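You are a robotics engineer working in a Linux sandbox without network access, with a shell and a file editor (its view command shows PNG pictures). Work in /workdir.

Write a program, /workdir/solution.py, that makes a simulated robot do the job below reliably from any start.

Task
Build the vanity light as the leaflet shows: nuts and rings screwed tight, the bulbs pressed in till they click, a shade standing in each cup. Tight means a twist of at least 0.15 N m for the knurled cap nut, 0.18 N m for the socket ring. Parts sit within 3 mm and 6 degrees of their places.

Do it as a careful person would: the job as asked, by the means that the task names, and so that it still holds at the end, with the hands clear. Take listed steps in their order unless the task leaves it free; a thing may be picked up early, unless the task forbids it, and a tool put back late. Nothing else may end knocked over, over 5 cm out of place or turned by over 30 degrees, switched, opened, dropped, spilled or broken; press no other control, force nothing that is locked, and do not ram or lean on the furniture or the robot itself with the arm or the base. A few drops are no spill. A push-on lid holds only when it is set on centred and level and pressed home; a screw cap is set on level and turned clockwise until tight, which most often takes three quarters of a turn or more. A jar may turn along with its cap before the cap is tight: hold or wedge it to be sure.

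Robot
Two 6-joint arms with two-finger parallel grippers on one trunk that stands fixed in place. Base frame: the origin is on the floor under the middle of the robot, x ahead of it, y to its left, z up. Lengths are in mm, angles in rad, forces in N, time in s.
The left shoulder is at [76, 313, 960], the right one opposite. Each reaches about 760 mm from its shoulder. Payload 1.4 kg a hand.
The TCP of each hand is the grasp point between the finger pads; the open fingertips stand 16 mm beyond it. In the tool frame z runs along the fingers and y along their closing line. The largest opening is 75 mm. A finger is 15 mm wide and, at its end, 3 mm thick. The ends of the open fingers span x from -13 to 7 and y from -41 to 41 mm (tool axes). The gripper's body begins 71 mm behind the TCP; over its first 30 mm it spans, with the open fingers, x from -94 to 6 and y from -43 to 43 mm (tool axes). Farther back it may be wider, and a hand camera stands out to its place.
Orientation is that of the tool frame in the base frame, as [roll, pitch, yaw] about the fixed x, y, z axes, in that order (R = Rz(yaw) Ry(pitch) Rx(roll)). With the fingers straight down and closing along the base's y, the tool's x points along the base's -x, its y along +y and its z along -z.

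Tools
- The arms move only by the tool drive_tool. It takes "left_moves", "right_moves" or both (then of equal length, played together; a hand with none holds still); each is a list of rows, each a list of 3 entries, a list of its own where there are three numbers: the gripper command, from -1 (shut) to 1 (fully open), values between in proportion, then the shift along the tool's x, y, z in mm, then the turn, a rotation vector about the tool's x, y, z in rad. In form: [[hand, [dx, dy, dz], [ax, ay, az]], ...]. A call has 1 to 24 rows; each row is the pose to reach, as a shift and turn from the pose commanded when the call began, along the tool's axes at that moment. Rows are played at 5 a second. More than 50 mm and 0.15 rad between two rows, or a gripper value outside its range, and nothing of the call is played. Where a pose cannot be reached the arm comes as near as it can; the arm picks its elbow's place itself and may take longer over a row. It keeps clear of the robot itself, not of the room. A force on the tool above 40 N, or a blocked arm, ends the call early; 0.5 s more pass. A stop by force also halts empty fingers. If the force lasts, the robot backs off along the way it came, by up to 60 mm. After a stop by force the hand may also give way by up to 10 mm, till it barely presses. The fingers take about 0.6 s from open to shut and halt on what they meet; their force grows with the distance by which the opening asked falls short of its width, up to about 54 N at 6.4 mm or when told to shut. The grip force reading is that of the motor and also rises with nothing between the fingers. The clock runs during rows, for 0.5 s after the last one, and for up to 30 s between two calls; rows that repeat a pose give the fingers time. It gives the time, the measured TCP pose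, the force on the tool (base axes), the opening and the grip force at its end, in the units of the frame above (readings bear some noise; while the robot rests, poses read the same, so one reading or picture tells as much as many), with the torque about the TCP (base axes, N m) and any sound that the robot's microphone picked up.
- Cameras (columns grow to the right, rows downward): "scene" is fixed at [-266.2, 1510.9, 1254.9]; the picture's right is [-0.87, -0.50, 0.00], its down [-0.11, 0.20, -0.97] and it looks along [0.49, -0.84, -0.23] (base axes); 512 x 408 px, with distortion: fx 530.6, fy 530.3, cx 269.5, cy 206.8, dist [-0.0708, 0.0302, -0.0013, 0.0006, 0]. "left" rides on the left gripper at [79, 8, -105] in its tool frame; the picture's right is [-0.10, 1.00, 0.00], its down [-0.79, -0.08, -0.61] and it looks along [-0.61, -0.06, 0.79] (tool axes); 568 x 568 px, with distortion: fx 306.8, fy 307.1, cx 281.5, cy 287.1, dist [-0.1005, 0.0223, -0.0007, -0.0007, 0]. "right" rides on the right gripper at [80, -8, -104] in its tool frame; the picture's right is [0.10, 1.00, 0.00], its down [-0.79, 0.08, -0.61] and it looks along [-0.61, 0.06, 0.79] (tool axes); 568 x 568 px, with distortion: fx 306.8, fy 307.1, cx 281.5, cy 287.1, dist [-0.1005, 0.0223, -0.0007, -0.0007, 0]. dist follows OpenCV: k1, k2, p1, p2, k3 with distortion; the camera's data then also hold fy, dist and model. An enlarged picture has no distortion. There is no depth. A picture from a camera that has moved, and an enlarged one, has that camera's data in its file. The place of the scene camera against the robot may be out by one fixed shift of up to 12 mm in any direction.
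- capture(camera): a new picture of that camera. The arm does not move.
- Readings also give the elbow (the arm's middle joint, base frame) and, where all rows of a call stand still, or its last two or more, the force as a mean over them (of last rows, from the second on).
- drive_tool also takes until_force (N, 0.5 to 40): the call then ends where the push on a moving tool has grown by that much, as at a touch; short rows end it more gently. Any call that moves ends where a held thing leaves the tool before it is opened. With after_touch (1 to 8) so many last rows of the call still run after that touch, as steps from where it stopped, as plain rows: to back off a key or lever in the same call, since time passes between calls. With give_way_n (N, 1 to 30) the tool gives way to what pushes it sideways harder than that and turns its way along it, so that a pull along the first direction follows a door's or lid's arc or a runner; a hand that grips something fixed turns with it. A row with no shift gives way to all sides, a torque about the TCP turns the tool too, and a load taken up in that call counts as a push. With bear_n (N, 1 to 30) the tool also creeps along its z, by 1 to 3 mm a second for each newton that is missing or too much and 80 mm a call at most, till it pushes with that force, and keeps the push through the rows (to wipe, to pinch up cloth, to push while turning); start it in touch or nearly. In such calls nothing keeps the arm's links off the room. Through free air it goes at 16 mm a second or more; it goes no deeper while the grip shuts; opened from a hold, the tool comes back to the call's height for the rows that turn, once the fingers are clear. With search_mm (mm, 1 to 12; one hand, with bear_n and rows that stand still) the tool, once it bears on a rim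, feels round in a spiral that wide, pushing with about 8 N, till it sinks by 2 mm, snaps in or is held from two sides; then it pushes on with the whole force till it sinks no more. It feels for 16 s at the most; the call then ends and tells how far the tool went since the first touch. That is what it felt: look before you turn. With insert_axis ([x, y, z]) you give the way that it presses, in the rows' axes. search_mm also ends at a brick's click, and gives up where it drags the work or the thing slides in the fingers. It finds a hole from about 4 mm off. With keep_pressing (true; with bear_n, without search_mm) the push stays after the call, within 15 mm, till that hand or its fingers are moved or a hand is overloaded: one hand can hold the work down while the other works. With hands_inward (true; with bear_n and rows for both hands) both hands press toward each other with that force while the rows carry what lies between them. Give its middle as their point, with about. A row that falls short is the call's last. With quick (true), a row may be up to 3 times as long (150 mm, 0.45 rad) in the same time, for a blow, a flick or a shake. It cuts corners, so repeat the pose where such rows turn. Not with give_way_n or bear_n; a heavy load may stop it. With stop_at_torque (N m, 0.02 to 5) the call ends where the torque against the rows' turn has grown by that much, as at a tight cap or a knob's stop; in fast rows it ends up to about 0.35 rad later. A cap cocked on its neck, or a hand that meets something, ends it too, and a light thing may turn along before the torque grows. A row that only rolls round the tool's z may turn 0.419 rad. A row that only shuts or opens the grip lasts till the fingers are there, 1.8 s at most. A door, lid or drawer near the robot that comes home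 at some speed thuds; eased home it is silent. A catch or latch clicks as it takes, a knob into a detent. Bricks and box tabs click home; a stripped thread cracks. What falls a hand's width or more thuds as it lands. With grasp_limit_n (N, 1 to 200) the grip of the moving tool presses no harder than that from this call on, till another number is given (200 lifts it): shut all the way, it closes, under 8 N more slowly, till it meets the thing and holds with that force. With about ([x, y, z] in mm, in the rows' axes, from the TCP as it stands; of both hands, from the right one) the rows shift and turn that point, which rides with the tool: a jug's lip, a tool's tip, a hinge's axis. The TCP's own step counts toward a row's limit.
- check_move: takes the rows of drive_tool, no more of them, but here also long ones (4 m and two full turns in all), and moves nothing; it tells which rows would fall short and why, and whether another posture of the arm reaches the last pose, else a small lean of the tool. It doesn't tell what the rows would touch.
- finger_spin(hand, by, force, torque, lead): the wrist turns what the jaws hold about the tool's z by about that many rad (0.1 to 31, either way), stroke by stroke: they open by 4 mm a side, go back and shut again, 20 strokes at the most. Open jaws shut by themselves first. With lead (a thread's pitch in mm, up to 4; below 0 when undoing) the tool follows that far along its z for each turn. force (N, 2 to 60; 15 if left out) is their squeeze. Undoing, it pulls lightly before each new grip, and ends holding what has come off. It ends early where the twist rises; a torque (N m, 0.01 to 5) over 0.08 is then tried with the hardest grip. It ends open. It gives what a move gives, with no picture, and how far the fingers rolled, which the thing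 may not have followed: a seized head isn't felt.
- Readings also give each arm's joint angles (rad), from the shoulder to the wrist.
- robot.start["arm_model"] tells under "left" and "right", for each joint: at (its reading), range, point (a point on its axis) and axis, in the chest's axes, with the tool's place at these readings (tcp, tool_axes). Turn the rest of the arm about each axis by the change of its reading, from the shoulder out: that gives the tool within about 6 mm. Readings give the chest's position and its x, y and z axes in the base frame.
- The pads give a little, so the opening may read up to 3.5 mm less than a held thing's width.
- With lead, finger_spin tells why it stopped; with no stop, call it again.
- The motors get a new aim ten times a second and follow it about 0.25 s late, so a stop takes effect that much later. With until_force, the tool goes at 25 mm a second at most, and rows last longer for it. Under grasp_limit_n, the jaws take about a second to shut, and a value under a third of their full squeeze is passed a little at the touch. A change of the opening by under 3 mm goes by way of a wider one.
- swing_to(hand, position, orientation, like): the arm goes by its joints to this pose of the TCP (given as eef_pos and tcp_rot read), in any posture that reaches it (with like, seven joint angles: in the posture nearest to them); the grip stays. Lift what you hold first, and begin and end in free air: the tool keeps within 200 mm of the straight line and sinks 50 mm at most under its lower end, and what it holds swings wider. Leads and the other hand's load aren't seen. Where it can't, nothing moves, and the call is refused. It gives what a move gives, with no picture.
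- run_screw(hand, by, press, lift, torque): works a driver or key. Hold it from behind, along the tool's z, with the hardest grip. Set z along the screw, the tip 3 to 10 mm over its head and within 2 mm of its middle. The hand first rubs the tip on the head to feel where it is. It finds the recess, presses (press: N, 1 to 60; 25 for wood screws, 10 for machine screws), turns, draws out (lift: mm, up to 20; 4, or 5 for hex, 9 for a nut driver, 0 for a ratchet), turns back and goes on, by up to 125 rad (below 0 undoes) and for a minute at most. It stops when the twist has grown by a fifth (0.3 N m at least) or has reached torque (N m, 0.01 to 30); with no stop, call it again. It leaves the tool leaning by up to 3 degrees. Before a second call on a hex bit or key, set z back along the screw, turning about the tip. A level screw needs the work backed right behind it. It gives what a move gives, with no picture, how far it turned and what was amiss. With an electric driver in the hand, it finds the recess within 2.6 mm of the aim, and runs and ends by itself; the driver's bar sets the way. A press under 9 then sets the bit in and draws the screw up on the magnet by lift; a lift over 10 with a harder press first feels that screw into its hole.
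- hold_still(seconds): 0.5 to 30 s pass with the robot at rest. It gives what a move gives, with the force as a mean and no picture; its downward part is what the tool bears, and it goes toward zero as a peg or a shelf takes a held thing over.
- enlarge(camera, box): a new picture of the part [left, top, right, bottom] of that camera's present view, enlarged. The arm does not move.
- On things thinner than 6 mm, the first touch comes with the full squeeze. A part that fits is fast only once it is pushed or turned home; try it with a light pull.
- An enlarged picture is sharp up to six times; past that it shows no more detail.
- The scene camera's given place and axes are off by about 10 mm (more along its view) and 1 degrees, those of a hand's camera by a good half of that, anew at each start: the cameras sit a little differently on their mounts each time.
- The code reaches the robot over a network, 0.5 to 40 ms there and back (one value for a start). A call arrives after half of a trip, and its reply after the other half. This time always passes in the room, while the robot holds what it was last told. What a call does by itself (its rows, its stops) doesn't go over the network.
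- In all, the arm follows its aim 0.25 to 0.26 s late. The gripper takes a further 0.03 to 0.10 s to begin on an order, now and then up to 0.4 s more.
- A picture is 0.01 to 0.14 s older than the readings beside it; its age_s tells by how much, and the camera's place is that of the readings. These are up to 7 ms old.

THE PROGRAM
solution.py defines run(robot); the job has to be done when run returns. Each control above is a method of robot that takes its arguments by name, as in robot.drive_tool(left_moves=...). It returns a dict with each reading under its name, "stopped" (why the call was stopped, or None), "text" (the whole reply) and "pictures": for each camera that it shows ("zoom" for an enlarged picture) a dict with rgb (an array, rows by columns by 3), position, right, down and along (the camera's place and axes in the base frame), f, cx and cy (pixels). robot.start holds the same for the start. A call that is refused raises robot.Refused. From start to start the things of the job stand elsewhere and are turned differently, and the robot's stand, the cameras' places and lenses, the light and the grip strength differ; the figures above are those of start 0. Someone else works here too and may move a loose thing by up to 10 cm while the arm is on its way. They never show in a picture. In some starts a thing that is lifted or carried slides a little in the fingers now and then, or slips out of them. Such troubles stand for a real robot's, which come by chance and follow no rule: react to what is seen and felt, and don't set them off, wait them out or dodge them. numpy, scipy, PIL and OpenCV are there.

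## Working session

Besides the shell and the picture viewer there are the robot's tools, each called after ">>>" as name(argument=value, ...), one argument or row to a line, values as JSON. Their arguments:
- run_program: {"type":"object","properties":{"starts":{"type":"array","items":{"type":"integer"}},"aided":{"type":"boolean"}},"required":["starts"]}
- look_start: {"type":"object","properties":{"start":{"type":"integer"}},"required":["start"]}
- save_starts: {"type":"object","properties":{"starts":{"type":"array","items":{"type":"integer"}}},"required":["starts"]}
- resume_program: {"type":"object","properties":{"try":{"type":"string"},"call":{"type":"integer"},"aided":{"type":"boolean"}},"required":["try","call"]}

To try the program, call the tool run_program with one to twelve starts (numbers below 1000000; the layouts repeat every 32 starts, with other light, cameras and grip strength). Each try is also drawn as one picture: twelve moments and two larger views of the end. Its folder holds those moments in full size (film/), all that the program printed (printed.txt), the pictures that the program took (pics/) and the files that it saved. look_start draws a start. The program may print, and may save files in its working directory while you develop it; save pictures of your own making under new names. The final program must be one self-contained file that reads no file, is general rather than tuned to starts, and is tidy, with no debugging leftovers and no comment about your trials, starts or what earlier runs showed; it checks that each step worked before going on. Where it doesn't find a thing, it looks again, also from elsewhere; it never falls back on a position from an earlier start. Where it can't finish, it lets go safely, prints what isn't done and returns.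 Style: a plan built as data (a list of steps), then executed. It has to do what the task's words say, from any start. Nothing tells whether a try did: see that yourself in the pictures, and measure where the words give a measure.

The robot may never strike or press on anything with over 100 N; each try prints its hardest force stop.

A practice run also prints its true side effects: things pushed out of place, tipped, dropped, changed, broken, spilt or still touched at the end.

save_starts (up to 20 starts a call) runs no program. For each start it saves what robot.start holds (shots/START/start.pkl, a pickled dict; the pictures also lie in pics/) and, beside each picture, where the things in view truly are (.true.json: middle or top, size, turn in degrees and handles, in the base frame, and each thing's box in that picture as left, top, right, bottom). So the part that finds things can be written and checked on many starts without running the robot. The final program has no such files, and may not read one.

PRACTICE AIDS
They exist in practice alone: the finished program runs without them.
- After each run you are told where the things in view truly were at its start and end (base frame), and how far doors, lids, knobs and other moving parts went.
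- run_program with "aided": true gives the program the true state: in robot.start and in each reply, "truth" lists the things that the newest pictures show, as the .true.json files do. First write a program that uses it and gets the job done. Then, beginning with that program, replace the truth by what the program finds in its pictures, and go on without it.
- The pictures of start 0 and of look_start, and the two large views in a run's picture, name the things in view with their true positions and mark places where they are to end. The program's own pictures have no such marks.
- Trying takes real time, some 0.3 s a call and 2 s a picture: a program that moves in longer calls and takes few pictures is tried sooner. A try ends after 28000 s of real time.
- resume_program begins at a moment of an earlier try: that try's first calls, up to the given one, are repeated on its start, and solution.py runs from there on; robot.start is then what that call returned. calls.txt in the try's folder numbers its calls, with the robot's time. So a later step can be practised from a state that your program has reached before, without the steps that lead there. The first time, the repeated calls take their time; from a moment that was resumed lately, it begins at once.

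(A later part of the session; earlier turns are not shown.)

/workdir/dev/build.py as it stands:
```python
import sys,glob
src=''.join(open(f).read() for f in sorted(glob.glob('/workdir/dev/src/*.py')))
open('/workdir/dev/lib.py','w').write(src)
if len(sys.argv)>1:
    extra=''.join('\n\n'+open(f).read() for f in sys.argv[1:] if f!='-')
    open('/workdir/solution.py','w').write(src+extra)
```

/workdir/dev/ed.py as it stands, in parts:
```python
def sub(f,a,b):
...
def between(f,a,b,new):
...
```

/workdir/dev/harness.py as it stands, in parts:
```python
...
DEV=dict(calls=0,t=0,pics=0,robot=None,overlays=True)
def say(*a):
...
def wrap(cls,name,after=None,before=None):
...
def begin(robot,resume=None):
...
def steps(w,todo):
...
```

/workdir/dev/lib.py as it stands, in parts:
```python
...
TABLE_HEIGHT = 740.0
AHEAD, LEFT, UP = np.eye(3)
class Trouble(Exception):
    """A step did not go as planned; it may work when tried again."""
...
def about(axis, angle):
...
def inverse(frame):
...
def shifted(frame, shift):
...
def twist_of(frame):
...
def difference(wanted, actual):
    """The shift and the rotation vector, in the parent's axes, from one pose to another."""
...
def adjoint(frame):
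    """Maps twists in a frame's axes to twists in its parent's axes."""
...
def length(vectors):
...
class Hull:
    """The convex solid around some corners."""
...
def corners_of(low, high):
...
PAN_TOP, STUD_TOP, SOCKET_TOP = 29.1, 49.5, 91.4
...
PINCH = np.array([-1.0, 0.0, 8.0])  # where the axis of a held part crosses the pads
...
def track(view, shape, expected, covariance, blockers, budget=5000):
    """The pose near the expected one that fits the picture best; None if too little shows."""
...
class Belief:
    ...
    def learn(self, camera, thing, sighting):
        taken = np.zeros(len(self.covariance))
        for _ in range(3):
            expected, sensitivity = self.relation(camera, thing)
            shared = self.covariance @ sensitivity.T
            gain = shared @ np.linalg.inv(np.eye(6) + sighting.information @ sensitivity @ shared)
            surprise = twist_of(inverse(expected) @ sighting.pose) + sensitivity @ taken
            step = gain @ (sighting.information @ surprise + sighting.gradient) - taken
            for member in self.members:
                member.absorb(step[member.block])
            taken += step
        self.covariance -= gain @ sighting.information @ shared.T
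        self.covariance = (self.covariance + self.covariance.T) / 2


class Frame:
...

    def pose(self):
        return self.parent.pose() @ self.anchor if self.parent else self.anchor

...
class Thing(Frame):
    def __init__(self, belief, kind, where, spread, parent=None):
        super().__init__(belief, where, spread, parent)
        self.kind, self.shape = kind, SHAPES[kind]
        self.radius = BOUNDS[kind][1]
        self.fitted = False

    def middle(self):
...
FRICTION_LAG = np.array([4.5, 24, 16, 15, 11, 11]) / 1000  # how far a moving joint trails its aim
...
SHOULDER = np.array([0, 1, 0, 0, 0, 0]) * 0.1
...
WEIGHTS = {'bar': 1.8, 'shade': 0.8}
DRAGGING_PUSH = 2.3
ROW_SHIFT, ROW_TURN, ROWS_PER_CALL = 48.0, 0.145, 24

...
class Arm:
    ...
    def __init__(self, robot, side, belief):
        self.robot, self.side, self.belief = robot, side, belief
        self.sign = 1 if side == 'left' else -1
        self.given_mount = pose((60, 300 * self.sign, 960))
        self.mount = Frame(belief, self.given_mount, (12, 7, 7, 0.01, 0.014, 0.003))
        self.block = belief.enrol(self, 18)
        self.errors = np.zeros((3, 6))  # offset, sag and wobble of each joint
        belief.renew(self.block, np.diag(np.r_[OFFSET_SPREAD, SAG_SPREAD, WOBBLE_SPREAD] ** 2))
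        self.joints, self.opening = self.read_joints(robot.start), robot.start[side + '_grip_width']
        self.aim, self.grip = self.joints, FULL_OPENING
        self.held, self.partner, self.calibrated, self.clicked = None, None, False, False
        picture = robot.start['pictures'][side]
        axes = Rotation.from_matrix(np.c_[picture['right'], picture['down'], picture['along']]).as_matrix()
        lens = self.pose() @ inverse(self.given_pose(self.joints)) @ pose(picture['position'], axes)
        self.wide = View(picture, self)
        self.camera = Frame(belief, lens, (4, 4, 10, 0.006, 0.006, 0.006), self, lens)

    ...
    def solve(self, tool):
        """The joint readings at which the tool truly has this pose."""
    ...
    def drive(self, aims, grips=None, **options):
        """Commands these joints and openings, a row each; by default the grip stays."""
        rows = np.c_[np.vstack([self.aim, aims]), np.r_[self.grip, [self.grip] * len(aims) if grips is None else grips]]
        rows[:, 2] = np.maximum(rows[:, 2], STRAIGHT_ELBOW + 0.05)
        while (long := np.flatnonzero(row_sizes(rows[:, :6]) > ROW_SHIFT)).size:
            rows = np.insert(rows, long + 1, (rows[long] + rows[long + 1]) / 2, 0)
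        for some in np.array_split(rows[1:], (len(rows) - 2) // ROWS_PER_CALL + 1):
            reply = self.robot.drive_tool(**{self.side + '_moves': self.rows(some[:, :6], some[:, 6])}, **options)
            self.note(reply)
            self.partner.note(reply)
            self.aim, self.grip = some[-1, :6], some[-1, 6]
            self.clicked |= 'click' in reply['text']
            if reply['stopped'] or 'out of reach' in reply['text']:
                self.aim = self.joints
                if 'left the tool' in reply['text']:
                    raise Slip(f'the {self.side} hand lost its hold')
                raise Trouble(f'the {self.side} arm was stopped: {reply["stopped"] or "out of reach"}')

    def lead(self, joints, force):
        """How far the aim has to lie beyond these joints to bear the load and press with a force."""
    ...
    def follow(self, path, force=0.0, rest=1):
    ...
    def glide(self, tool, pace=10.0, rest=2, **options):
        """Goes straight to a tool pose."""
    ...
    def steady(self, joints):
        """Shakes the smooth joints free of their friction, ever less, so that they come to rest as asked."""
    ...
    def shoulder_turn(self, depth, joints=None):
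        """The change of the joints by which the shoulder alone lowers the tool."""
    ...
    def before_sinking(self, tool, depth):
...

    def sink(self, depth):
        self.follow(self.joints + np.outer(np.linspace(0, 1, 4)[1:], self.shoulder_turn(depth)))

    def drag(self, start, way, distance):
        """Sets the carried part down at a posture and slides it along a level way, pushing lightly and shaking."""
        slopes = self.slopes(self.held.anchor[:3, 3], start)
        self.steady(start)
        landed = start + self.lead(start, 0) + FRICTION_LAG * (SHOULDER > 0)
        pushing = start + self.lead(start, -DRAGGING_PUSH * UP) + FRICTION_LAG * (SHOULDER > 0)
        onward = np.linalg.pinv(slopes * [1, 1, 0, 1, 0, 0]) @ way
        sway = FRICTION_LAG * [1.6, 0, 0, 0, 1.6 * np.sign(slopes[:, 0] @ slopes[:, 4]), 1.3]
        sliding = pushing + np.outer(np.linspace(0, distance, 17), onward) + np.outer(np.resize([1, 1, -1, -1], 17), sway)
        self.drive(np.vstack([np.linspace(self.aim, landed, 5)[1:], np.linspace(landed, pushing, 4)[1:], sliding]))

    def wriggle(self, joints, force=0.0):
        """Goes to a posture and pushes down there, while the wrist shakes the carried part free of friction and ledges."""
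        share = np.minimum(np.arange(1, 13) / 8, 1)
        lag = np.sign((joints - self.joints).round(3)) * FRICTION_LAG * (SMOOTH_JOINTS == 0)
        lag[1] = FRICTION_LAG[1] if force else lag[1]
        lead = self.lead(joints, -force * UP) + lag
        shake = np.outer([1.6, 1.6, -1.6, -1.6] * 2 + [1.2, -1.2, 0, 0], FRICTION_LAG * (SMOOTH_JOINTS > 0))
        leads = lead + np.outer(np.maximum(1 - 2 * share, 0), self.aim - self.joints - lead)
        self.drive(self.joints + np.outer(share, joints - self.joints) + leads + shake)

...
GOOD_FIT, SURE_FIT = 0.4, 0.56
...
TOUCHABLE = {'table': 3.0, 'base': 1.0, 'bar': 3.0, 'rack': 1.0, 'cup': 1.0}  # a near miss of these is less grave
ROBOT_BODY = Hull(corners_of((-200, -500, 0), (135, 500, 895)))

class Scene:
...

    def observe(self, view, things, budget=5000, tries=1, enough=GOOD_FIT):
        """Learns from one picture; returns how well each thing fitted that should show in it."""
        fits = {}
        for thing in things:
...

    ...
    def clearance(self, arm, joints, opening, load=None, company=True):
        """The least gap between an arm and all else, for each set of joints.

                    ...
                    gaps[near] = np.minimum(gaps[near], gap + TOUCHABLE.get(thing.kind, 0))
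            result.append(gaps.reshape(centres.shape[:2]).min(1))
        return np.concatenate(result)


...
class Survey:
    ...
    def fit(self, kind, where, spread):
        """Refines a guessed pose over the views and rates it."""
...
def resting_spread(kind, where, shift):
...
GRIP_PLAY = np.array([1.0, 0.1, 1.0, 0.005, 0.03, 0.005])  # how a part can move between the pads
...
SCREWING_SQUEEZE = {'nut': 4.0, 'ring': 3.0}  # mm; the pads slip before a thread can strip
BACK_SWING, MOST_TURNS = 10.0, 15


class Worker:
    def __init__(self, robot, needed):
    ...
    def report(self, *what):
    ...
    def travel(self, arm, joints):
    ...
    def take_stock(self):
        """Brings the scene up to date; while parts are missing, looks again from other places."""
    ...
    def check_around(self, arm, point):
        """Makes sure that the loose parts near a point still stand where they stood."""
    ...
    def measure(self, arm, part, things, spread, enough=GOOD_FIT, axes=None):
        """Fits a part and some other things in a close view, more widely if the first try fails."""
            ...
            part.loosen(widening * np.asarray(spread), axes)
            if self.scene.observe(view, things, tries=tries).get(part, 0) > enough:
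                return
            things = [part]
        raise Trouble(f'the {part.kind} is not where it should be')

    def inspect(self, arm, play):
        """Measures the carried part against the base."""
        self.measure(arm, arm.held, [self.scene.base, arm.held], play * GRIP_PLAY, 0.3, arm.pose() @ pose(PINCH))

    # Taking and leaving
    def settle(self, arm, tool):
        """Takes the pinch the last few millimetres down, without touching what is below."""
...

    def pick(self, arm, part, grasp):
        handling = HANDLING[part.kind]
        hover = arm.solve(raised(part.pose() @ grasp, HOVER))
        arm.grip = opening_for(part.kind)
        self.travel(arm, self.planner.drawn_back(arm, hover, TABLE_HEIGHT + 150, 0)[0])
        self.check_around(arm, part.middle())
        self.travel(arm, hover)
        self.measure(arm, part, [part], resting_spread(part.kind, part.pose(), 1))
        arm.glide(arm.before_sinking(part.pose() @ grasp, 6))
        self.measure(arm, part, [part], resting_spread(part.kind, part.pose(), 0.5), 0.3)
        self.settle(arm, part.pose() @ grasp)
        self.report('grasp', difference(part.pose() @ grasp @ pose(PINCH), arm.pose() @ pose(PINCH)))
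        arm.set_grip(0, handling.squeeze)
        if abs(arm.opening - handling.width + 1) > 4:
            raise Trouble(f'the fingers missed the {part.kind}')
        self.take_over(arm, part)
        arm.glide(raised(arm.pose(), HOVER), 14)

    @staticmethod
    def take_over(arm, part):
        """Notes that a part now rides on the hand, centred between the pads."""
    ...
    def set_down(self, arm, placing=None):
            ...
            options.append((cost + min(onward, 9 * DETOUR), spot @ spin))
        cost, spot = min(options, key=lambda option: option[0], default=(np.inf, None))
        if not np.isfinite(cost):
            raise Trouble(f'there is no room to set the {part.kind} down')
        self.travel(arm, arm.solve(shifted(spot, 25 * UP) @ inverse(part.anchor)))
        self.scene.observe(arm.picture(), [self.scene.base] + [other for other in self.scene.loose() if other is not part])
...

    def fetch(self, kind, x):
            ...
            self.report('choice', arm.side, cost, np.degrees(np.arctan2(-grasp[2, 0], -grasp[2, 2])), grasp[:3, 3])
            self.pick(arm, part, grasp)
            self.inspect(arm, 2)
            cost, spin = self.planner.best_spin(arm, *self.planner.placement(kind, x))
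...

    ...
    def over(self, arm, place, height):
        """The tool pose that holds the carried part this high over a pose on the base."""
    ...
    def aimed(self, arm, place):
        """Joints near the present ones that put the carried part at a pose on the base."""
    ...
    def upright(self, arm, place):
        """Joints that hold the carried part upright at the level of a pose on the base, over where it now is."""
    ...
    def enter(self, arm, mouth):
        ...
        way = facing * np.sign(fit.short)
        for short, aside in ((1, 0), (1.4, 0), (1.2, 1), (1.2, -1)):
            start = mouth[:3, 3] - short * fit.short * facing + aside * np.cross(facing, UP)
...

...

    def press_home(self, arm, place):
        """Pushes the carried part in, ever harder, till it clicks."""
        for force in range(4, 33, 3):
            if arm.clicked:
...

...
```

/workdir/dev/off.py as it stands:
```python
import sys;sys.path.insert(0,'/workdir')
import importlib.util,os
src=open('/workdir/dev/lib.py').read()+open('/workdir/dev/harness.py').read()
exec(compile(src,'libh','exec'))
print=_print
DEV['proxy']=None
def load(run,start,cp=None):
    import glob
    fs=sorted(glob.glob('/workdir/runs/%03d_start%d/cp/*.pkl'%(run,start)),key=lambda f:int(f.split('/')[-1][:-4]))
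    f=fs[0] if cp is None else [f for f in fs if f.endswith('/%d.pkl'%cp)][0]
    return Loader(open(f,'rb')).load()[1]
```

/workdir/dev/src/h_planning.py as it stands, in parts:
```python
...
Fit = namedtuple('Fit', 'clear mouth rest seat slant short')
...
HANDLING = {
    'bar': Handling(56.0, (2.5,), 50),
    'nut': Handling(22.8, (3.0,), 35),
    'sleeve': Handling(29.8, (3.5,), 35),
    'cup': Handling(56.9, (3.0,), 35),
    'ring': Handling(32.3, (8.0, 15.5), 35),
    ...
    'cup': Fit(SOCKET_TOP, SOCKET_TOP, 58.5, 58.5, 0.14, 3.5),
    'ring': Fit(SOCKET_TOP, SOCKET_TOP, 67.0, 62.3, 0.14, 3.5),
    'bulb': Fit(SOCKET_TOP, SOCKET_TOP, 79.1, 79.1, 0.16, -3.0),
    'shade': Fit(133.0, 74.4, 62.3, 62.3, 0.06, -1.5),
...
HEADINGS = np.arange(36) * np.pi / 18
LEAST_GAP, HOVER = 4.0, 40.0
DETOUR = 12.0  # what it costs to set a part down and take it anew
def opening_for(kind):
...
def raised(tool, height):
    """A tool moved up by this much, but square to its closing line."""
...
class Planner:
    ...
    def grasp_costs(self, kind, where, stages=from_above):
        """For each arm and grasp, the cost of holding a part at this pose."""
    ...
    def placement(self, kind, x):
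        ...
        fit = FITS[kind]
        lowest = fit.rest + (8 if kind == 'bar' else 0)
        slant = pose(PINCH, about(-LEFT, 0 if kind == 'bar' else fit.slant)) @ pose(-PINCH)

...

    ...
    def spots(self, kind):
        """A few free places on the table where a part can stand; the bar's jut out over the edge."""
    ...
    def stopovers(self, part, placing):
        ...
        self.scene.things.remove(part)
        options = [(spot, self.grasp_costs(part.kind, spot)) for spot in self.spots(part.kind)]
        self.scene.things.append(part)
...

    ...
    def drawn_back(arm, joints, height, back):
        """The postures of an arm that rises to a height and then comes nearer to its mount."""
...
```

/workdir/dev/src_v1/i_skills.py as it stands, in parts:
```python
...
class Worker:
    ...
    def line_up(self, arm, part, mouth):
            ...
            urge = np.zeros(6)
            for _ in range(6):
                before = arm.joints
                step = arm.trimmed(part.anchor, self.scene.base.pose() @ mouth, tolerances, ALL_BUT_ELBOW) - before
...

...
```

```bash
cd /workdir/dev; cat ed.py; cp -r src src_v3; cat src/c_vision.py
```

```text
def sub(f,a,b):
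    f=f if '/' in f else __import__('glob').glob(f'/workdir/dev/src/{f}_*.py')[0]
    s=open(f).read();assert s.count(a)==1,(f,a,s.count(a));open(f,'w').write(s.replace(a,b))
def between(f,a,b,new):
    f=f if '/' in f else __import__('glob').glob(f'/workdir/dev/src/{f}_*.py')[0]
    s=open(f).read();assert s.count(a)==1,(f,a,s.count(a));i=s.index(a);j=s.index(b,i+len(a)) if b else len(s);open(f,'w').write(s[:i]+new+s[j:])


# --------------------------------------------------------------------------
# Pictures: fitting a known shape to the edges in one view
# --------------------------------------------------------------------------

Outline = namedtuple('Outline', 'points pixels normals motion')
Sighting = namedtuple('Sighting', 'pose information gradient quality count')


class View:
    """A picture of an arm's camera."""

    def __init__(self, picture, arm):
        self.arm = arm
        self.rgb = np.asarray(picture['rgb'], np.uint8)
        self.size = np.array(self.rgb.shape[1::-1])
        self.focal = np.array([picture['f'], picture.get('fy', picture['f'])])
        self.centre = np.array([picture['cx'], picture['cy']])
        self.distortion = np.array(picture.get('dist', np.zeros(5)), float)
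        self.fields = {}

    def project(self, points):
        """Pixels of points given in the camera's axes."""
        depth = np.maximum(points[..., 2], 1)
        x, y = points[..., 0] / depth, points[..., 1] / depth
        k1, k2, p1, p2, _ = self.distortion
        square = np.minimum(x * x + y * y, 3)
        gain = 1 + square * (k1 + k2 * square)
        bent = [x * gain + 2 * p1 * x * y + p2 * (square + 2 * x * x),
                y * gain + 2 * p2 * x * y + p1 * (square + 2 * y * y)]
        return np.stack(bent, -1) * self.focal + self.centre

    def contains(self, points, margin=5):
        pixels = self.project(points)
        return (points[..., 2] > 25) & ((pixels > margin) & (pixels < self.size - 1 - margin)).all(-1)

    def indices(self, pixels):
        column, row = np.moveaxis(np.clip(pixels + 0.5, 0, self.size - 1).astype(int), -1, 0)
        return row, column

    def yellow(self, points):
        """How much more green than blue the picture has at these points."""
        colours = np.log(self.rgb[self.indices(self.project(points))] + 10.0)
        return colours[..., 1] - colours[..., 2]

    def field(self, blur):
        """Edge direction at each pixel as a double angle; clear edges have length 127."""
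        level = max(0, round(2 * np.log2(blur)))
        if level not in self.fields:
            blur = 2 ** (level / 2)
            image = cv2.GaussianBlur(self.rgb.astype(np.float32), (0, 0), blur) * np.float32(blur / 8)
            across, down = cv2.Sobel(image, -1, 1, 0), cv2.Sobel(image, -1, 0, 1)
            xx, xy, yy = (np.einsum('ijk,ijk->ij', a, b) for a, b in ((across, across), (across, down), (down, down)))
            self.fields[level] = (np.dstack([xx - yy, 2 * xy]) * (127 / (xx + yy + 50))[..., None]).astype(np.int8)
        return self.fields[level]

    def agreement(self, pixels, normals, blur):
        """From -1 to 1: how well the picture's edges run across these normals."""
        found = self.field(blur)[self.indices(pixels)]
        x, y = normals[..., 0], normals[..., 1]
        return (found[..., 0] * (x * x - y * y) + found[..., 1] * (2 * x * y)) / 127

    def nearest_edges(self, outline, reach):
        """Offset along each normal to the likeliest edge, and that edge's contrast."""
        steps = np.arange(-reach - 2.5, reach + 2.51, 0.5)
        normals = outline.normals[:, None]
        probes = outline.pixels[:, None] + steps[:, None] * normals
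        profile = np.mean([cv2.remap(self.rgb, np.float32(probes + side * normals[..., ::-1] * [-1, 1]), None,
                                     cv2.INTER_LINEAR, borderMode=cv2.BORDER_REPLICATE)
                           for side in (-1.5, -0.5, 0.5, 1.5)], 0)
        profile = cv2.GaussianBlur(profile, (7, 1), 1.4)[:, 3:-3]
        slope = length(profile[:, 2:] - profile[:, :-2])
        middle, steps = slope[:, 1:-1], steps[5:-5]
        peaks = (middle >= slope[:, :-2]) & (middle > slope[:, 2:])
        merit = peaks * middle / (middle + 15) * np.exp(-0.5 * (steps / (0.6 * reach)) ** 2)
        rows, best = np.arange(len(merit)), merit.argmax(1)
        before, peak, after = (slope[rows, best + i] for i in range(3))
        offsets = steps[best] + 0.25 * (before - after) / np.minimum(before - 2 * peak + after, -1e-6)
        found = merit[rows, best] > 0
        return np.where(found, offsets, 0), peak * found

    def outline(self, shape, seen, blockers):
        """The visible edges of a shape whose pose in the camera's axes is `seen`.

        `motion` tells how far each edge moves along its normal for a twist of the shape.
        """
        eye = inverse(seen)[:3, 3]
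        points, tangents = shape.edges(eye)
        shown = self.contains(carry(seen, points))
        points, tangents = points[shown], tangents[shown]
        shown = ~shape.hides(points, eye)
        for other, from_camera in blockers:
            shown &= ~other.hides(carry(from_camera @ seen, points), from_camera[:3, 3])
        points, tangents = points[shown], tangents[shown]
        pixels = self.project(carry(seen, points))
        slopes = np.stack([self.project(carry(seen, points + 0.01 * axis)) - pixels for axis in np.eye(3)], -1) / 0.01
        normals = unit(np.einsum('nij,nj->ni', slopes, tangents))[:, ::-1] * [-1, 1]
        shift = np.einsum('ni,nij->nj', normals, slopes)
        return Outline(points, pixels, normals, np.c_[shift, np.cross(points, shift)])


FEWEST_EDGES = 16


def search_coarsely(view, shape, seen, spread, blockers, budget):
    """Tries ever finer grids of poses within three times the spread's columns."""
    while True:
        outline = view.outline(shape, seen, blockers)
        if len(outline.points) < FEWEST_EDGES:
            return seen
        spread = spread @ np.linalg.svd(outline.motion @ spread, full_matrices=False)[2].T
        sizes = np.percentile(np.abs(outline.motion @ spread), 92, axis=0) + 1e-9
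        if sizes.max() < 1:
            return seen
        step = 2.0
        while np.prod(2 * np.round(3 * sizes / step) + 1) > budget:
            step *= 1.15
        counts = np.round(3 * sizes / step)
        grid = np.stack(np.meshgrid(*[np.arange(-n, n + 1) for n in counts]), -1).reshape(-1, 6) * step / sizes
        grid = grid[length(grid) < 3.6]
        few = slice(None, None, len(outline.points) // 130 + 1)
        trials = seen @ twisted(grid @ spread.T)
        merit = np.concatenate([
            view.agreement(view.project(carry(some, outline.points[few])), outline.normals[few], step / 2).mean(1)
            for some in np.array_split(trials, len(trials) // 1000 + 1)])
        seen = trials[np.argmax(merit - 0.006 * length(grid) ** 2)]
        spread = spread * np.minimum(0.7, 0.33 * step / sizes)


def track(view, shape, expected, covariance, blockers, budget=5000):
    """The pose near the expected one that fits the picture best; None if too little shows."""
    covariance = covariance + 1e-10 * np.eye(6)
    seen = search_coarsely(view, shape, expected, np.linalg.cholesky(covariance), blockers, budget)
    for reach in (4, 3, 3, 2, 2):
        outline = view.outline(shape, seen, blockers)
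        count = len(outline.points)
        if count < FEWEST_EDGES:
            return None
        offsets, contrast = view.nearest_edges(outline, reach)
        noise = 0.3 + 0.06 * np.median(length(outline.motion[:, :3]))
        trust = contrast / (contrast + 12) / noise ** 2 / np.sqrt(count)
        pull = twist_of(inverse(seen) @ expected)
        step = np.zeros(6)
        for _ in range(4):
            weights = trust / (1 + ((offsets - outline.motion @ step) / (noise + reach / 8)) ** 2)
            information = outline.motion.T @ (outline.motion * weights[:, None])
            gradient = outline.motion.T @ (weights * offsets)
            step = np.linalg.solve(np.eye(6) + covariance @ information, covariance @ gradient + pull)
        seen = seen @ twisted(step)
    missed = offsets - outline.motion @ step
    on_edge = view.agreement(outline.pixels + offsets[:, None] * outline.normals, outline.normals, 1)
    quality = np.mean(on_edge * (np.abs(missed) < 0.5 + 2 * noise) * (contrast > 0))
    return Sighting(seen, information, gradient - information @ step, quality, count)
```

```bash
cd /workdir/dev; cat > /tmp/e.py <<'E'
from ed import *
sub('d','''    def pose(self):
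        return self.parent''','''    def spin(self, angle):
        """Turns the frame about its own z."""
        spin = pose(rotation=about(UP, angle))
        self.anchor, change, covariance = self.anchor @ spin, adjoint(inverse(spin)), self.belief.covariance
        covariance[self.block] = change @ covariance[self.block]
        covariance[:, self.block] = covariance[:, self.block] @ change.T

    def pose(self):
        return self.parent''')
sub('f','''    def observe(self, view, things, budget=5000, tries=1, enough=GOOD_FIT):''','''    def find_spin(self, view, bulb):
        """Turns the belief of a bulb about its own axis to where its tongue fits a close view best."""
        expected = inverse(view.arm.camera.pose()) @ bulb.pose()
        covariance, hands = np.diag([0.3, 0.3, 0.3, 0.005, 0.005, 0.06]) ** 2, self.hands(view.arm.camera.pose())
        fits = [track(view, bulb.shape, expected @ spin, covariance, hands, 1) for spin in pose(rotation=about(UP, HEADINGS[:18] - 1.5))]
        best = max(filter(None, fits), key=lambda fit: fit.quality, default=None)
        if best:
            bulb.spin(twist_of(inverse(expected) @ best.pose)[5])

    def observe(self, view, things, budget=5000, tries=1, enough=GOOD_FIT):''')
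sub('f',"ROBOT_BODY = Hull(corners_of((-200, -500, 0), (135, 500, 895)))","ROBOT_BODY = Hull(corners_of((-200, -500, 0), (166, 500, 862)))")
sub('f','''            result.append(gaps.reshape(centres.shape[:2]).min(1))
        return np.concatenate(result)''','''            result.append(gaps.reshape(centres.shape[:2]).min(1))
        refused = 150 * cdist(joints, arm.refused).min(1, initial=np.inf) - 15
        return np.minimum(np.concatenate(result), refused)''')
sub('e','''        self.held, self.partner, self.calibrated, self.clicked = None, None, False, False
''','''        self.held, self.partner, self.calibrated, self.clicked = None, None, False, False
        self.refused = np.zeros((0, 6))  # postures beyond which the robot would not go
''')
sub('e','''            self.clicked |= 'click' in reply['text']
''','''            self.clicked |= any(sound in reply['text'] for sound in ('snap', 'click'))
            if 'out of reach' in reply['text']:
                self.refused = np.vstack([self.refused, self.joints])
''')
between('e','    def sink(self, depth):','    def wriggle(','''    def sink(self, depth):
        """Lowers the tool by the shoulder alone, and pushes on if friction holds it back."""
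        goal = self.joints + self.shoulder_turn(depth)
        self.follow(np.linspace(self.joints, goal, 4)[1:])
        for _ in range(4):
            missing = ((self.pose() - self.pose(goal)) @ pose(PINCH))[2, 3]
            if missing < 1.5:
                return
            self.drive([self.aim + self.shoulder_turn(min(missing, 4))] * 2)

    def drag(self, start, way, distance, push):
        """Sets the carried part down at a posture and slides it along a level way, pushing lightly and shaking."""
        slopes = self.slopes(self.held.anchor[:3, 3], start)
        self.steady(start)
        landed = start + self.lead(start, 0) + FRICTION_LAG * (SHOULDER > 0)
        pushing = start + self.lead(start, -push * UP) + FRICTION_LAG * (SHOULDER > 0)
        onward = np.linalg.pinv(slopes * [1, 1, 0, 1, 0, 0]) @ way
        sway = FRICTION_LAG * [1.6, 0, 0, 0, 1.6 * np.sign(slopes[:, 0] @ slopes[:, 4]), 1.3]
        sliding = pushing + np.outer(np.linspace(0, distance, 17), onward) + np.outer(np.resize([1, 1, -1, -1], 17), sway)
        self.drive(np.vstack([np.linspace(self.aim, landed, 5)[1:], np.linspace(landed, pushing, 4)[1:], sliding]))

''')
sub('e',"DRAGGING_PUSH = 2.3\n","")
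sub('h',"'bulb': Fit(SOCKET_TOP, SOCKET_TOP, 79.1, 79.1, 0.16, -3.0),","'bulb': Fit(SOCKET_TOP, SOCKET_TOP, 81.0, 81.0, 0.16, -3.0),")
sub('h',"'ring': Fit(SOCKET_TOP, SOCKET_TOP, 67.0, 62.3, 0.14, 3.5),","'ring': Fit(SOCKET_TOP, SOCKET_TOP, 67.0, 62.6, 0.14, 3.5),")
sub('h',"lowest = fit.rest + (8 if kind == 'bar' else 0)","lowest = fit.rest + (14 if kind == 'bar' else 0)")
sub('h','''        options = [(spot, self.grasp_costs(part.kind, spot)) for spot in self.spots(part.kind)]''',
'''        options = [(spot, self.grasp_costs(part.kind, spot)) for spot in self.spots(part.kind)]''')
sub('i',"BACK_SWING, MOST_TURNS = 10.0, 15\n","""BACK_SWING, MOST_TURNS = 10.0, 15
# Tries at a mouth: how many times as short of it to begin, how far aside, with which turn and with which push.
TRIES = [(1, 0, 0, 3.2), (1.3, 0, 0.06, 4), (1.2, 1, -0.06, 4), (1.2, -1, 0.12, 4.8), (1.5, 0, -0.12, 4.8), (1, 0, 0, 5.5)]
""")
sub('i','''            if self.scene.observe(view, things, tries=tries).get(part, 0) > enough:
                return
''','''            if self.scene.observe(view, things, tries=tries).get(part, 0) > enough:
                return view
''')
sub('i','''        self.measure(arm, arm.held, [self.scene.base, arm.held], play * GRIP_PLAY, 0.3, arm.pose() @ pose(PINCH))
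''','''        view = self.measure(arm, arm.held, [self.scene.base, arm.held], play * GRIP_PLAY, 0.3, arm.pose() @ pose(PINCH))
        if arm.held.kind == 'bulb' and play > 1:
            self.scene.find_spin(view, arm.held)
''')
between('i','    def pick(self, arm, part, grasp):','        self.settle(arm, part.pose() @ grasp)','''    def pick(self, arm, part, grasp):
        """Takes a part; returns False instead if a closer look shows it turned otherwise than the grasp assumes."""
        handling, assumed = HANDLING[part.kind], part.pose()
        hover = arm.solve(raised(assumed @ grasp, HOVER))
        arm.grip = opening_for(part.kind)
        if np.abs(arm.joints - hover).max() > 0.1:
            self.travel(arm, self.planner.drawn_back(arm, hover, TABLE_HEIGHT + 150, 0)[0])
            self.check_around(arm, part.middle())
        self.travel(arm, hover)
        view = self.measure(arm, part, [part], resting_spread(part.kind, part.pose(), 1))
        if part.kind == 'bulb' and not part.examined:
            self.scene.find_spin(view, part)
            part.examined = True
            if length(difference(part.pose(), assumed)[3:]) > 0.15:
                return False
        arm.glide(arm.before_sinking(part.pose() @ grasp, 6))
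        self.measure(arm, part, [part], resting_spread(part.kind, part.pose(), 0.5), 0.3)
''')
sub('i','''        self.take_over(arm, part)
        arm.glide(raised(arm.pose(), HOVER), 14)
''','''        part.came_from = part.pose()
        self.take_over(arm, part)
        arm.glide(raised(arm.pose(), HOVER), 14)
        return True
''')
sub('d',"        self.fitted = False\n","        self.fitted, self.examined, self.came_from = False, False, None\n")
sub('i','''        cost, spot = min(options, key=lambda option: option[0], default=(np.inf, None))
        if not np.isfinite(cost):
            raise Trouble(f'there is no room to set the {part.kind} down')
''','''        _, spot = min([(20 * DETOUR, part.came_from)] + options, key=lambda option: option[0])
''')
sub('i','''        for _ in range(3):
            part, (cost, arm, grasp)''','''        for _ in range(6):
            part, (cost, arm, grasp)''')
sub('i','''            self.pick(arm, part, grasp)
''','''            if not self.pick(arm, part, grasp):
                continue
''')
between('i','        for short, aside in ((1, 0)','    def press_home','''        for short, aside, yaw, push in TRIES:
            start = mouth[:3, 3] - short * fit.short * facing + aside * np.cross(facing, UP)
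            axes = about(np.cross(facing, UP), fit.slant) @ about(UP, yaw * (part.kind == 'bulb')) @ mouth[:3, :3]
            arm.glide(arm.before_sinking(self.over(arm, pose(start, axes), 0), 8), 8)
            self.inspect(arm, 0.7)
            arm.drag(self.aimed(arm, pose(start - UP, axes)), self.scene.base.pose()[:3, :3] @ way, short * abs(fit.short) + 11, push)
            self.report('dragged', short, difference(part.pose(), self.scene.base.pose() @ mouth), arm.reply[arm.side + '_contact_force'])
            if length(self.offset(part, mouth)[:2]) < 8:
                turned = shifted(mouth, -5 * UP) @ pose(rotation=about(UP, yaw * (part.kind == 'bulb')))
                arm.wriggle(self.upright(arm, turned), push / 2)
                self.report('righted', difference(part.pose(), self.scene.base.pose() @ mouth))
                self.inspect(arm, 0.7)
                self.report('entered', difference(part.pose(), self.scene.base.pose() @ mouth), arm.camera.pose()[:3, 2])
                offset = self.offset(part, mouth)
                if offset[2] < -2.7 and length(offset[:2]) < 7:
                    return
            arm.glide(shifted(arm.pose(), (9 - min(self.offset(part, mouth)[2], 0)) * UP), 6)
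        raise Trouble(f'the {part.kind} did not go on')

    def lower(self, arm, place):
        """Works the carried part down as far as the fingers can follow."""
        heights = np.arange(0, 19, 2.0)
        joints = arm.solve(np.array([self.over(arm, place, height) for height in heights]))
        gaps = np.minimum(*(self.scene.clearance(arm, joints, opening) for opening in (arm.opening, opening_for(arm.held.kind))))
        lowest = heights[np.argmax(np.minimum.accumulate(gaps[::-1])[::-1] > 2)]
        before = np.inf
        for _ in range(12):
            height = self.offset(arm.held, place)[2]
            self.report('lowered', lowest, self.offset(arm.held, place))
            if height < lowest + 3.5:
                return
            if height > before - 4:
                arm.glide(self.over(arm, place, height + 6), 6)
            arm.wriggle(arm.solve(self.over(arm, place, max(height - 15, lowest - 1))))
            before = height
        raise Trouble(f'the {arm.held.kind} is stuck on its way down')

''')
sub('i','for force in range(4, 33, 3):','for force in range(4, 20, 3):')
E
python3 /tmp/e.py 2>&1 || (cp /tmp/e.py ./_e.py; python3 _e.py; rm _e.py)
cat >> harness.py <<'E'
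def _spin0(s,view,b): return (b.pose(),inverse(view.arm.camera.pose())@b.pose())
def _spin1(r,m,s,view,b):
    ts=[t for t in DEV.get('truth',[]) if t['name'].endswith('bulb')]
    yaw=lambda T:np.degrees(np.arctan2(T[1,0],T[0,0]))
    t=min(ts,key=lambda t:length(np.subtract(t['centre'],b.middle()))) if ts else None
    if t is None or length(np.subtract(t['centre'],b.middle()))>25: return say('  SPIN',yaw(m[0]),yaw(b.pose()))
    err=lambda T:(yaw(T)-t['yaw']+90)%180-90
    say('  SPIN','held' if view.arm.held else 'free','before %.0f after %.0f'%(err(m[0]),err(b.pose())))
    os.makedirs('spin',exist_ok=True)
    pickle.dump(dict(pic=dict(rgb=view.rgb,f=view.focal[0],cx=view.centre[0],cy=view.centre[1]),seen=m[1],err=err(m[0]),held=bool(view.arm.held),opening=view.arm.opening,hand=inverse(view.arm.pose())@view.arm.camera.pose()),open('spin/%d.pkl'%DEV['calls'],'wb'))
wrap(Scene,'find_spin',_spin1,_spin0)
E
cat > x1.py <<'E'
ATTEMPTS=2
@guarded
def run(robot):
    w,_=begin(robot)
    w.take_stock()
    steps(w,[17,18,19])
E
python3 build.py harness.py x1.py; python3 - <<'E'
exec(open('/workdir/dev/off.py').read())
E
grep -n "'spots'\|def spots" src/h_planning.py
```

```text
Traceback (most recent call last):
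  File "/tmp/e.py", line 1, in <module>
    from ed import *
ModuleNotFoundError: No module named 'ed'
157:    def spots(self, kind):
```

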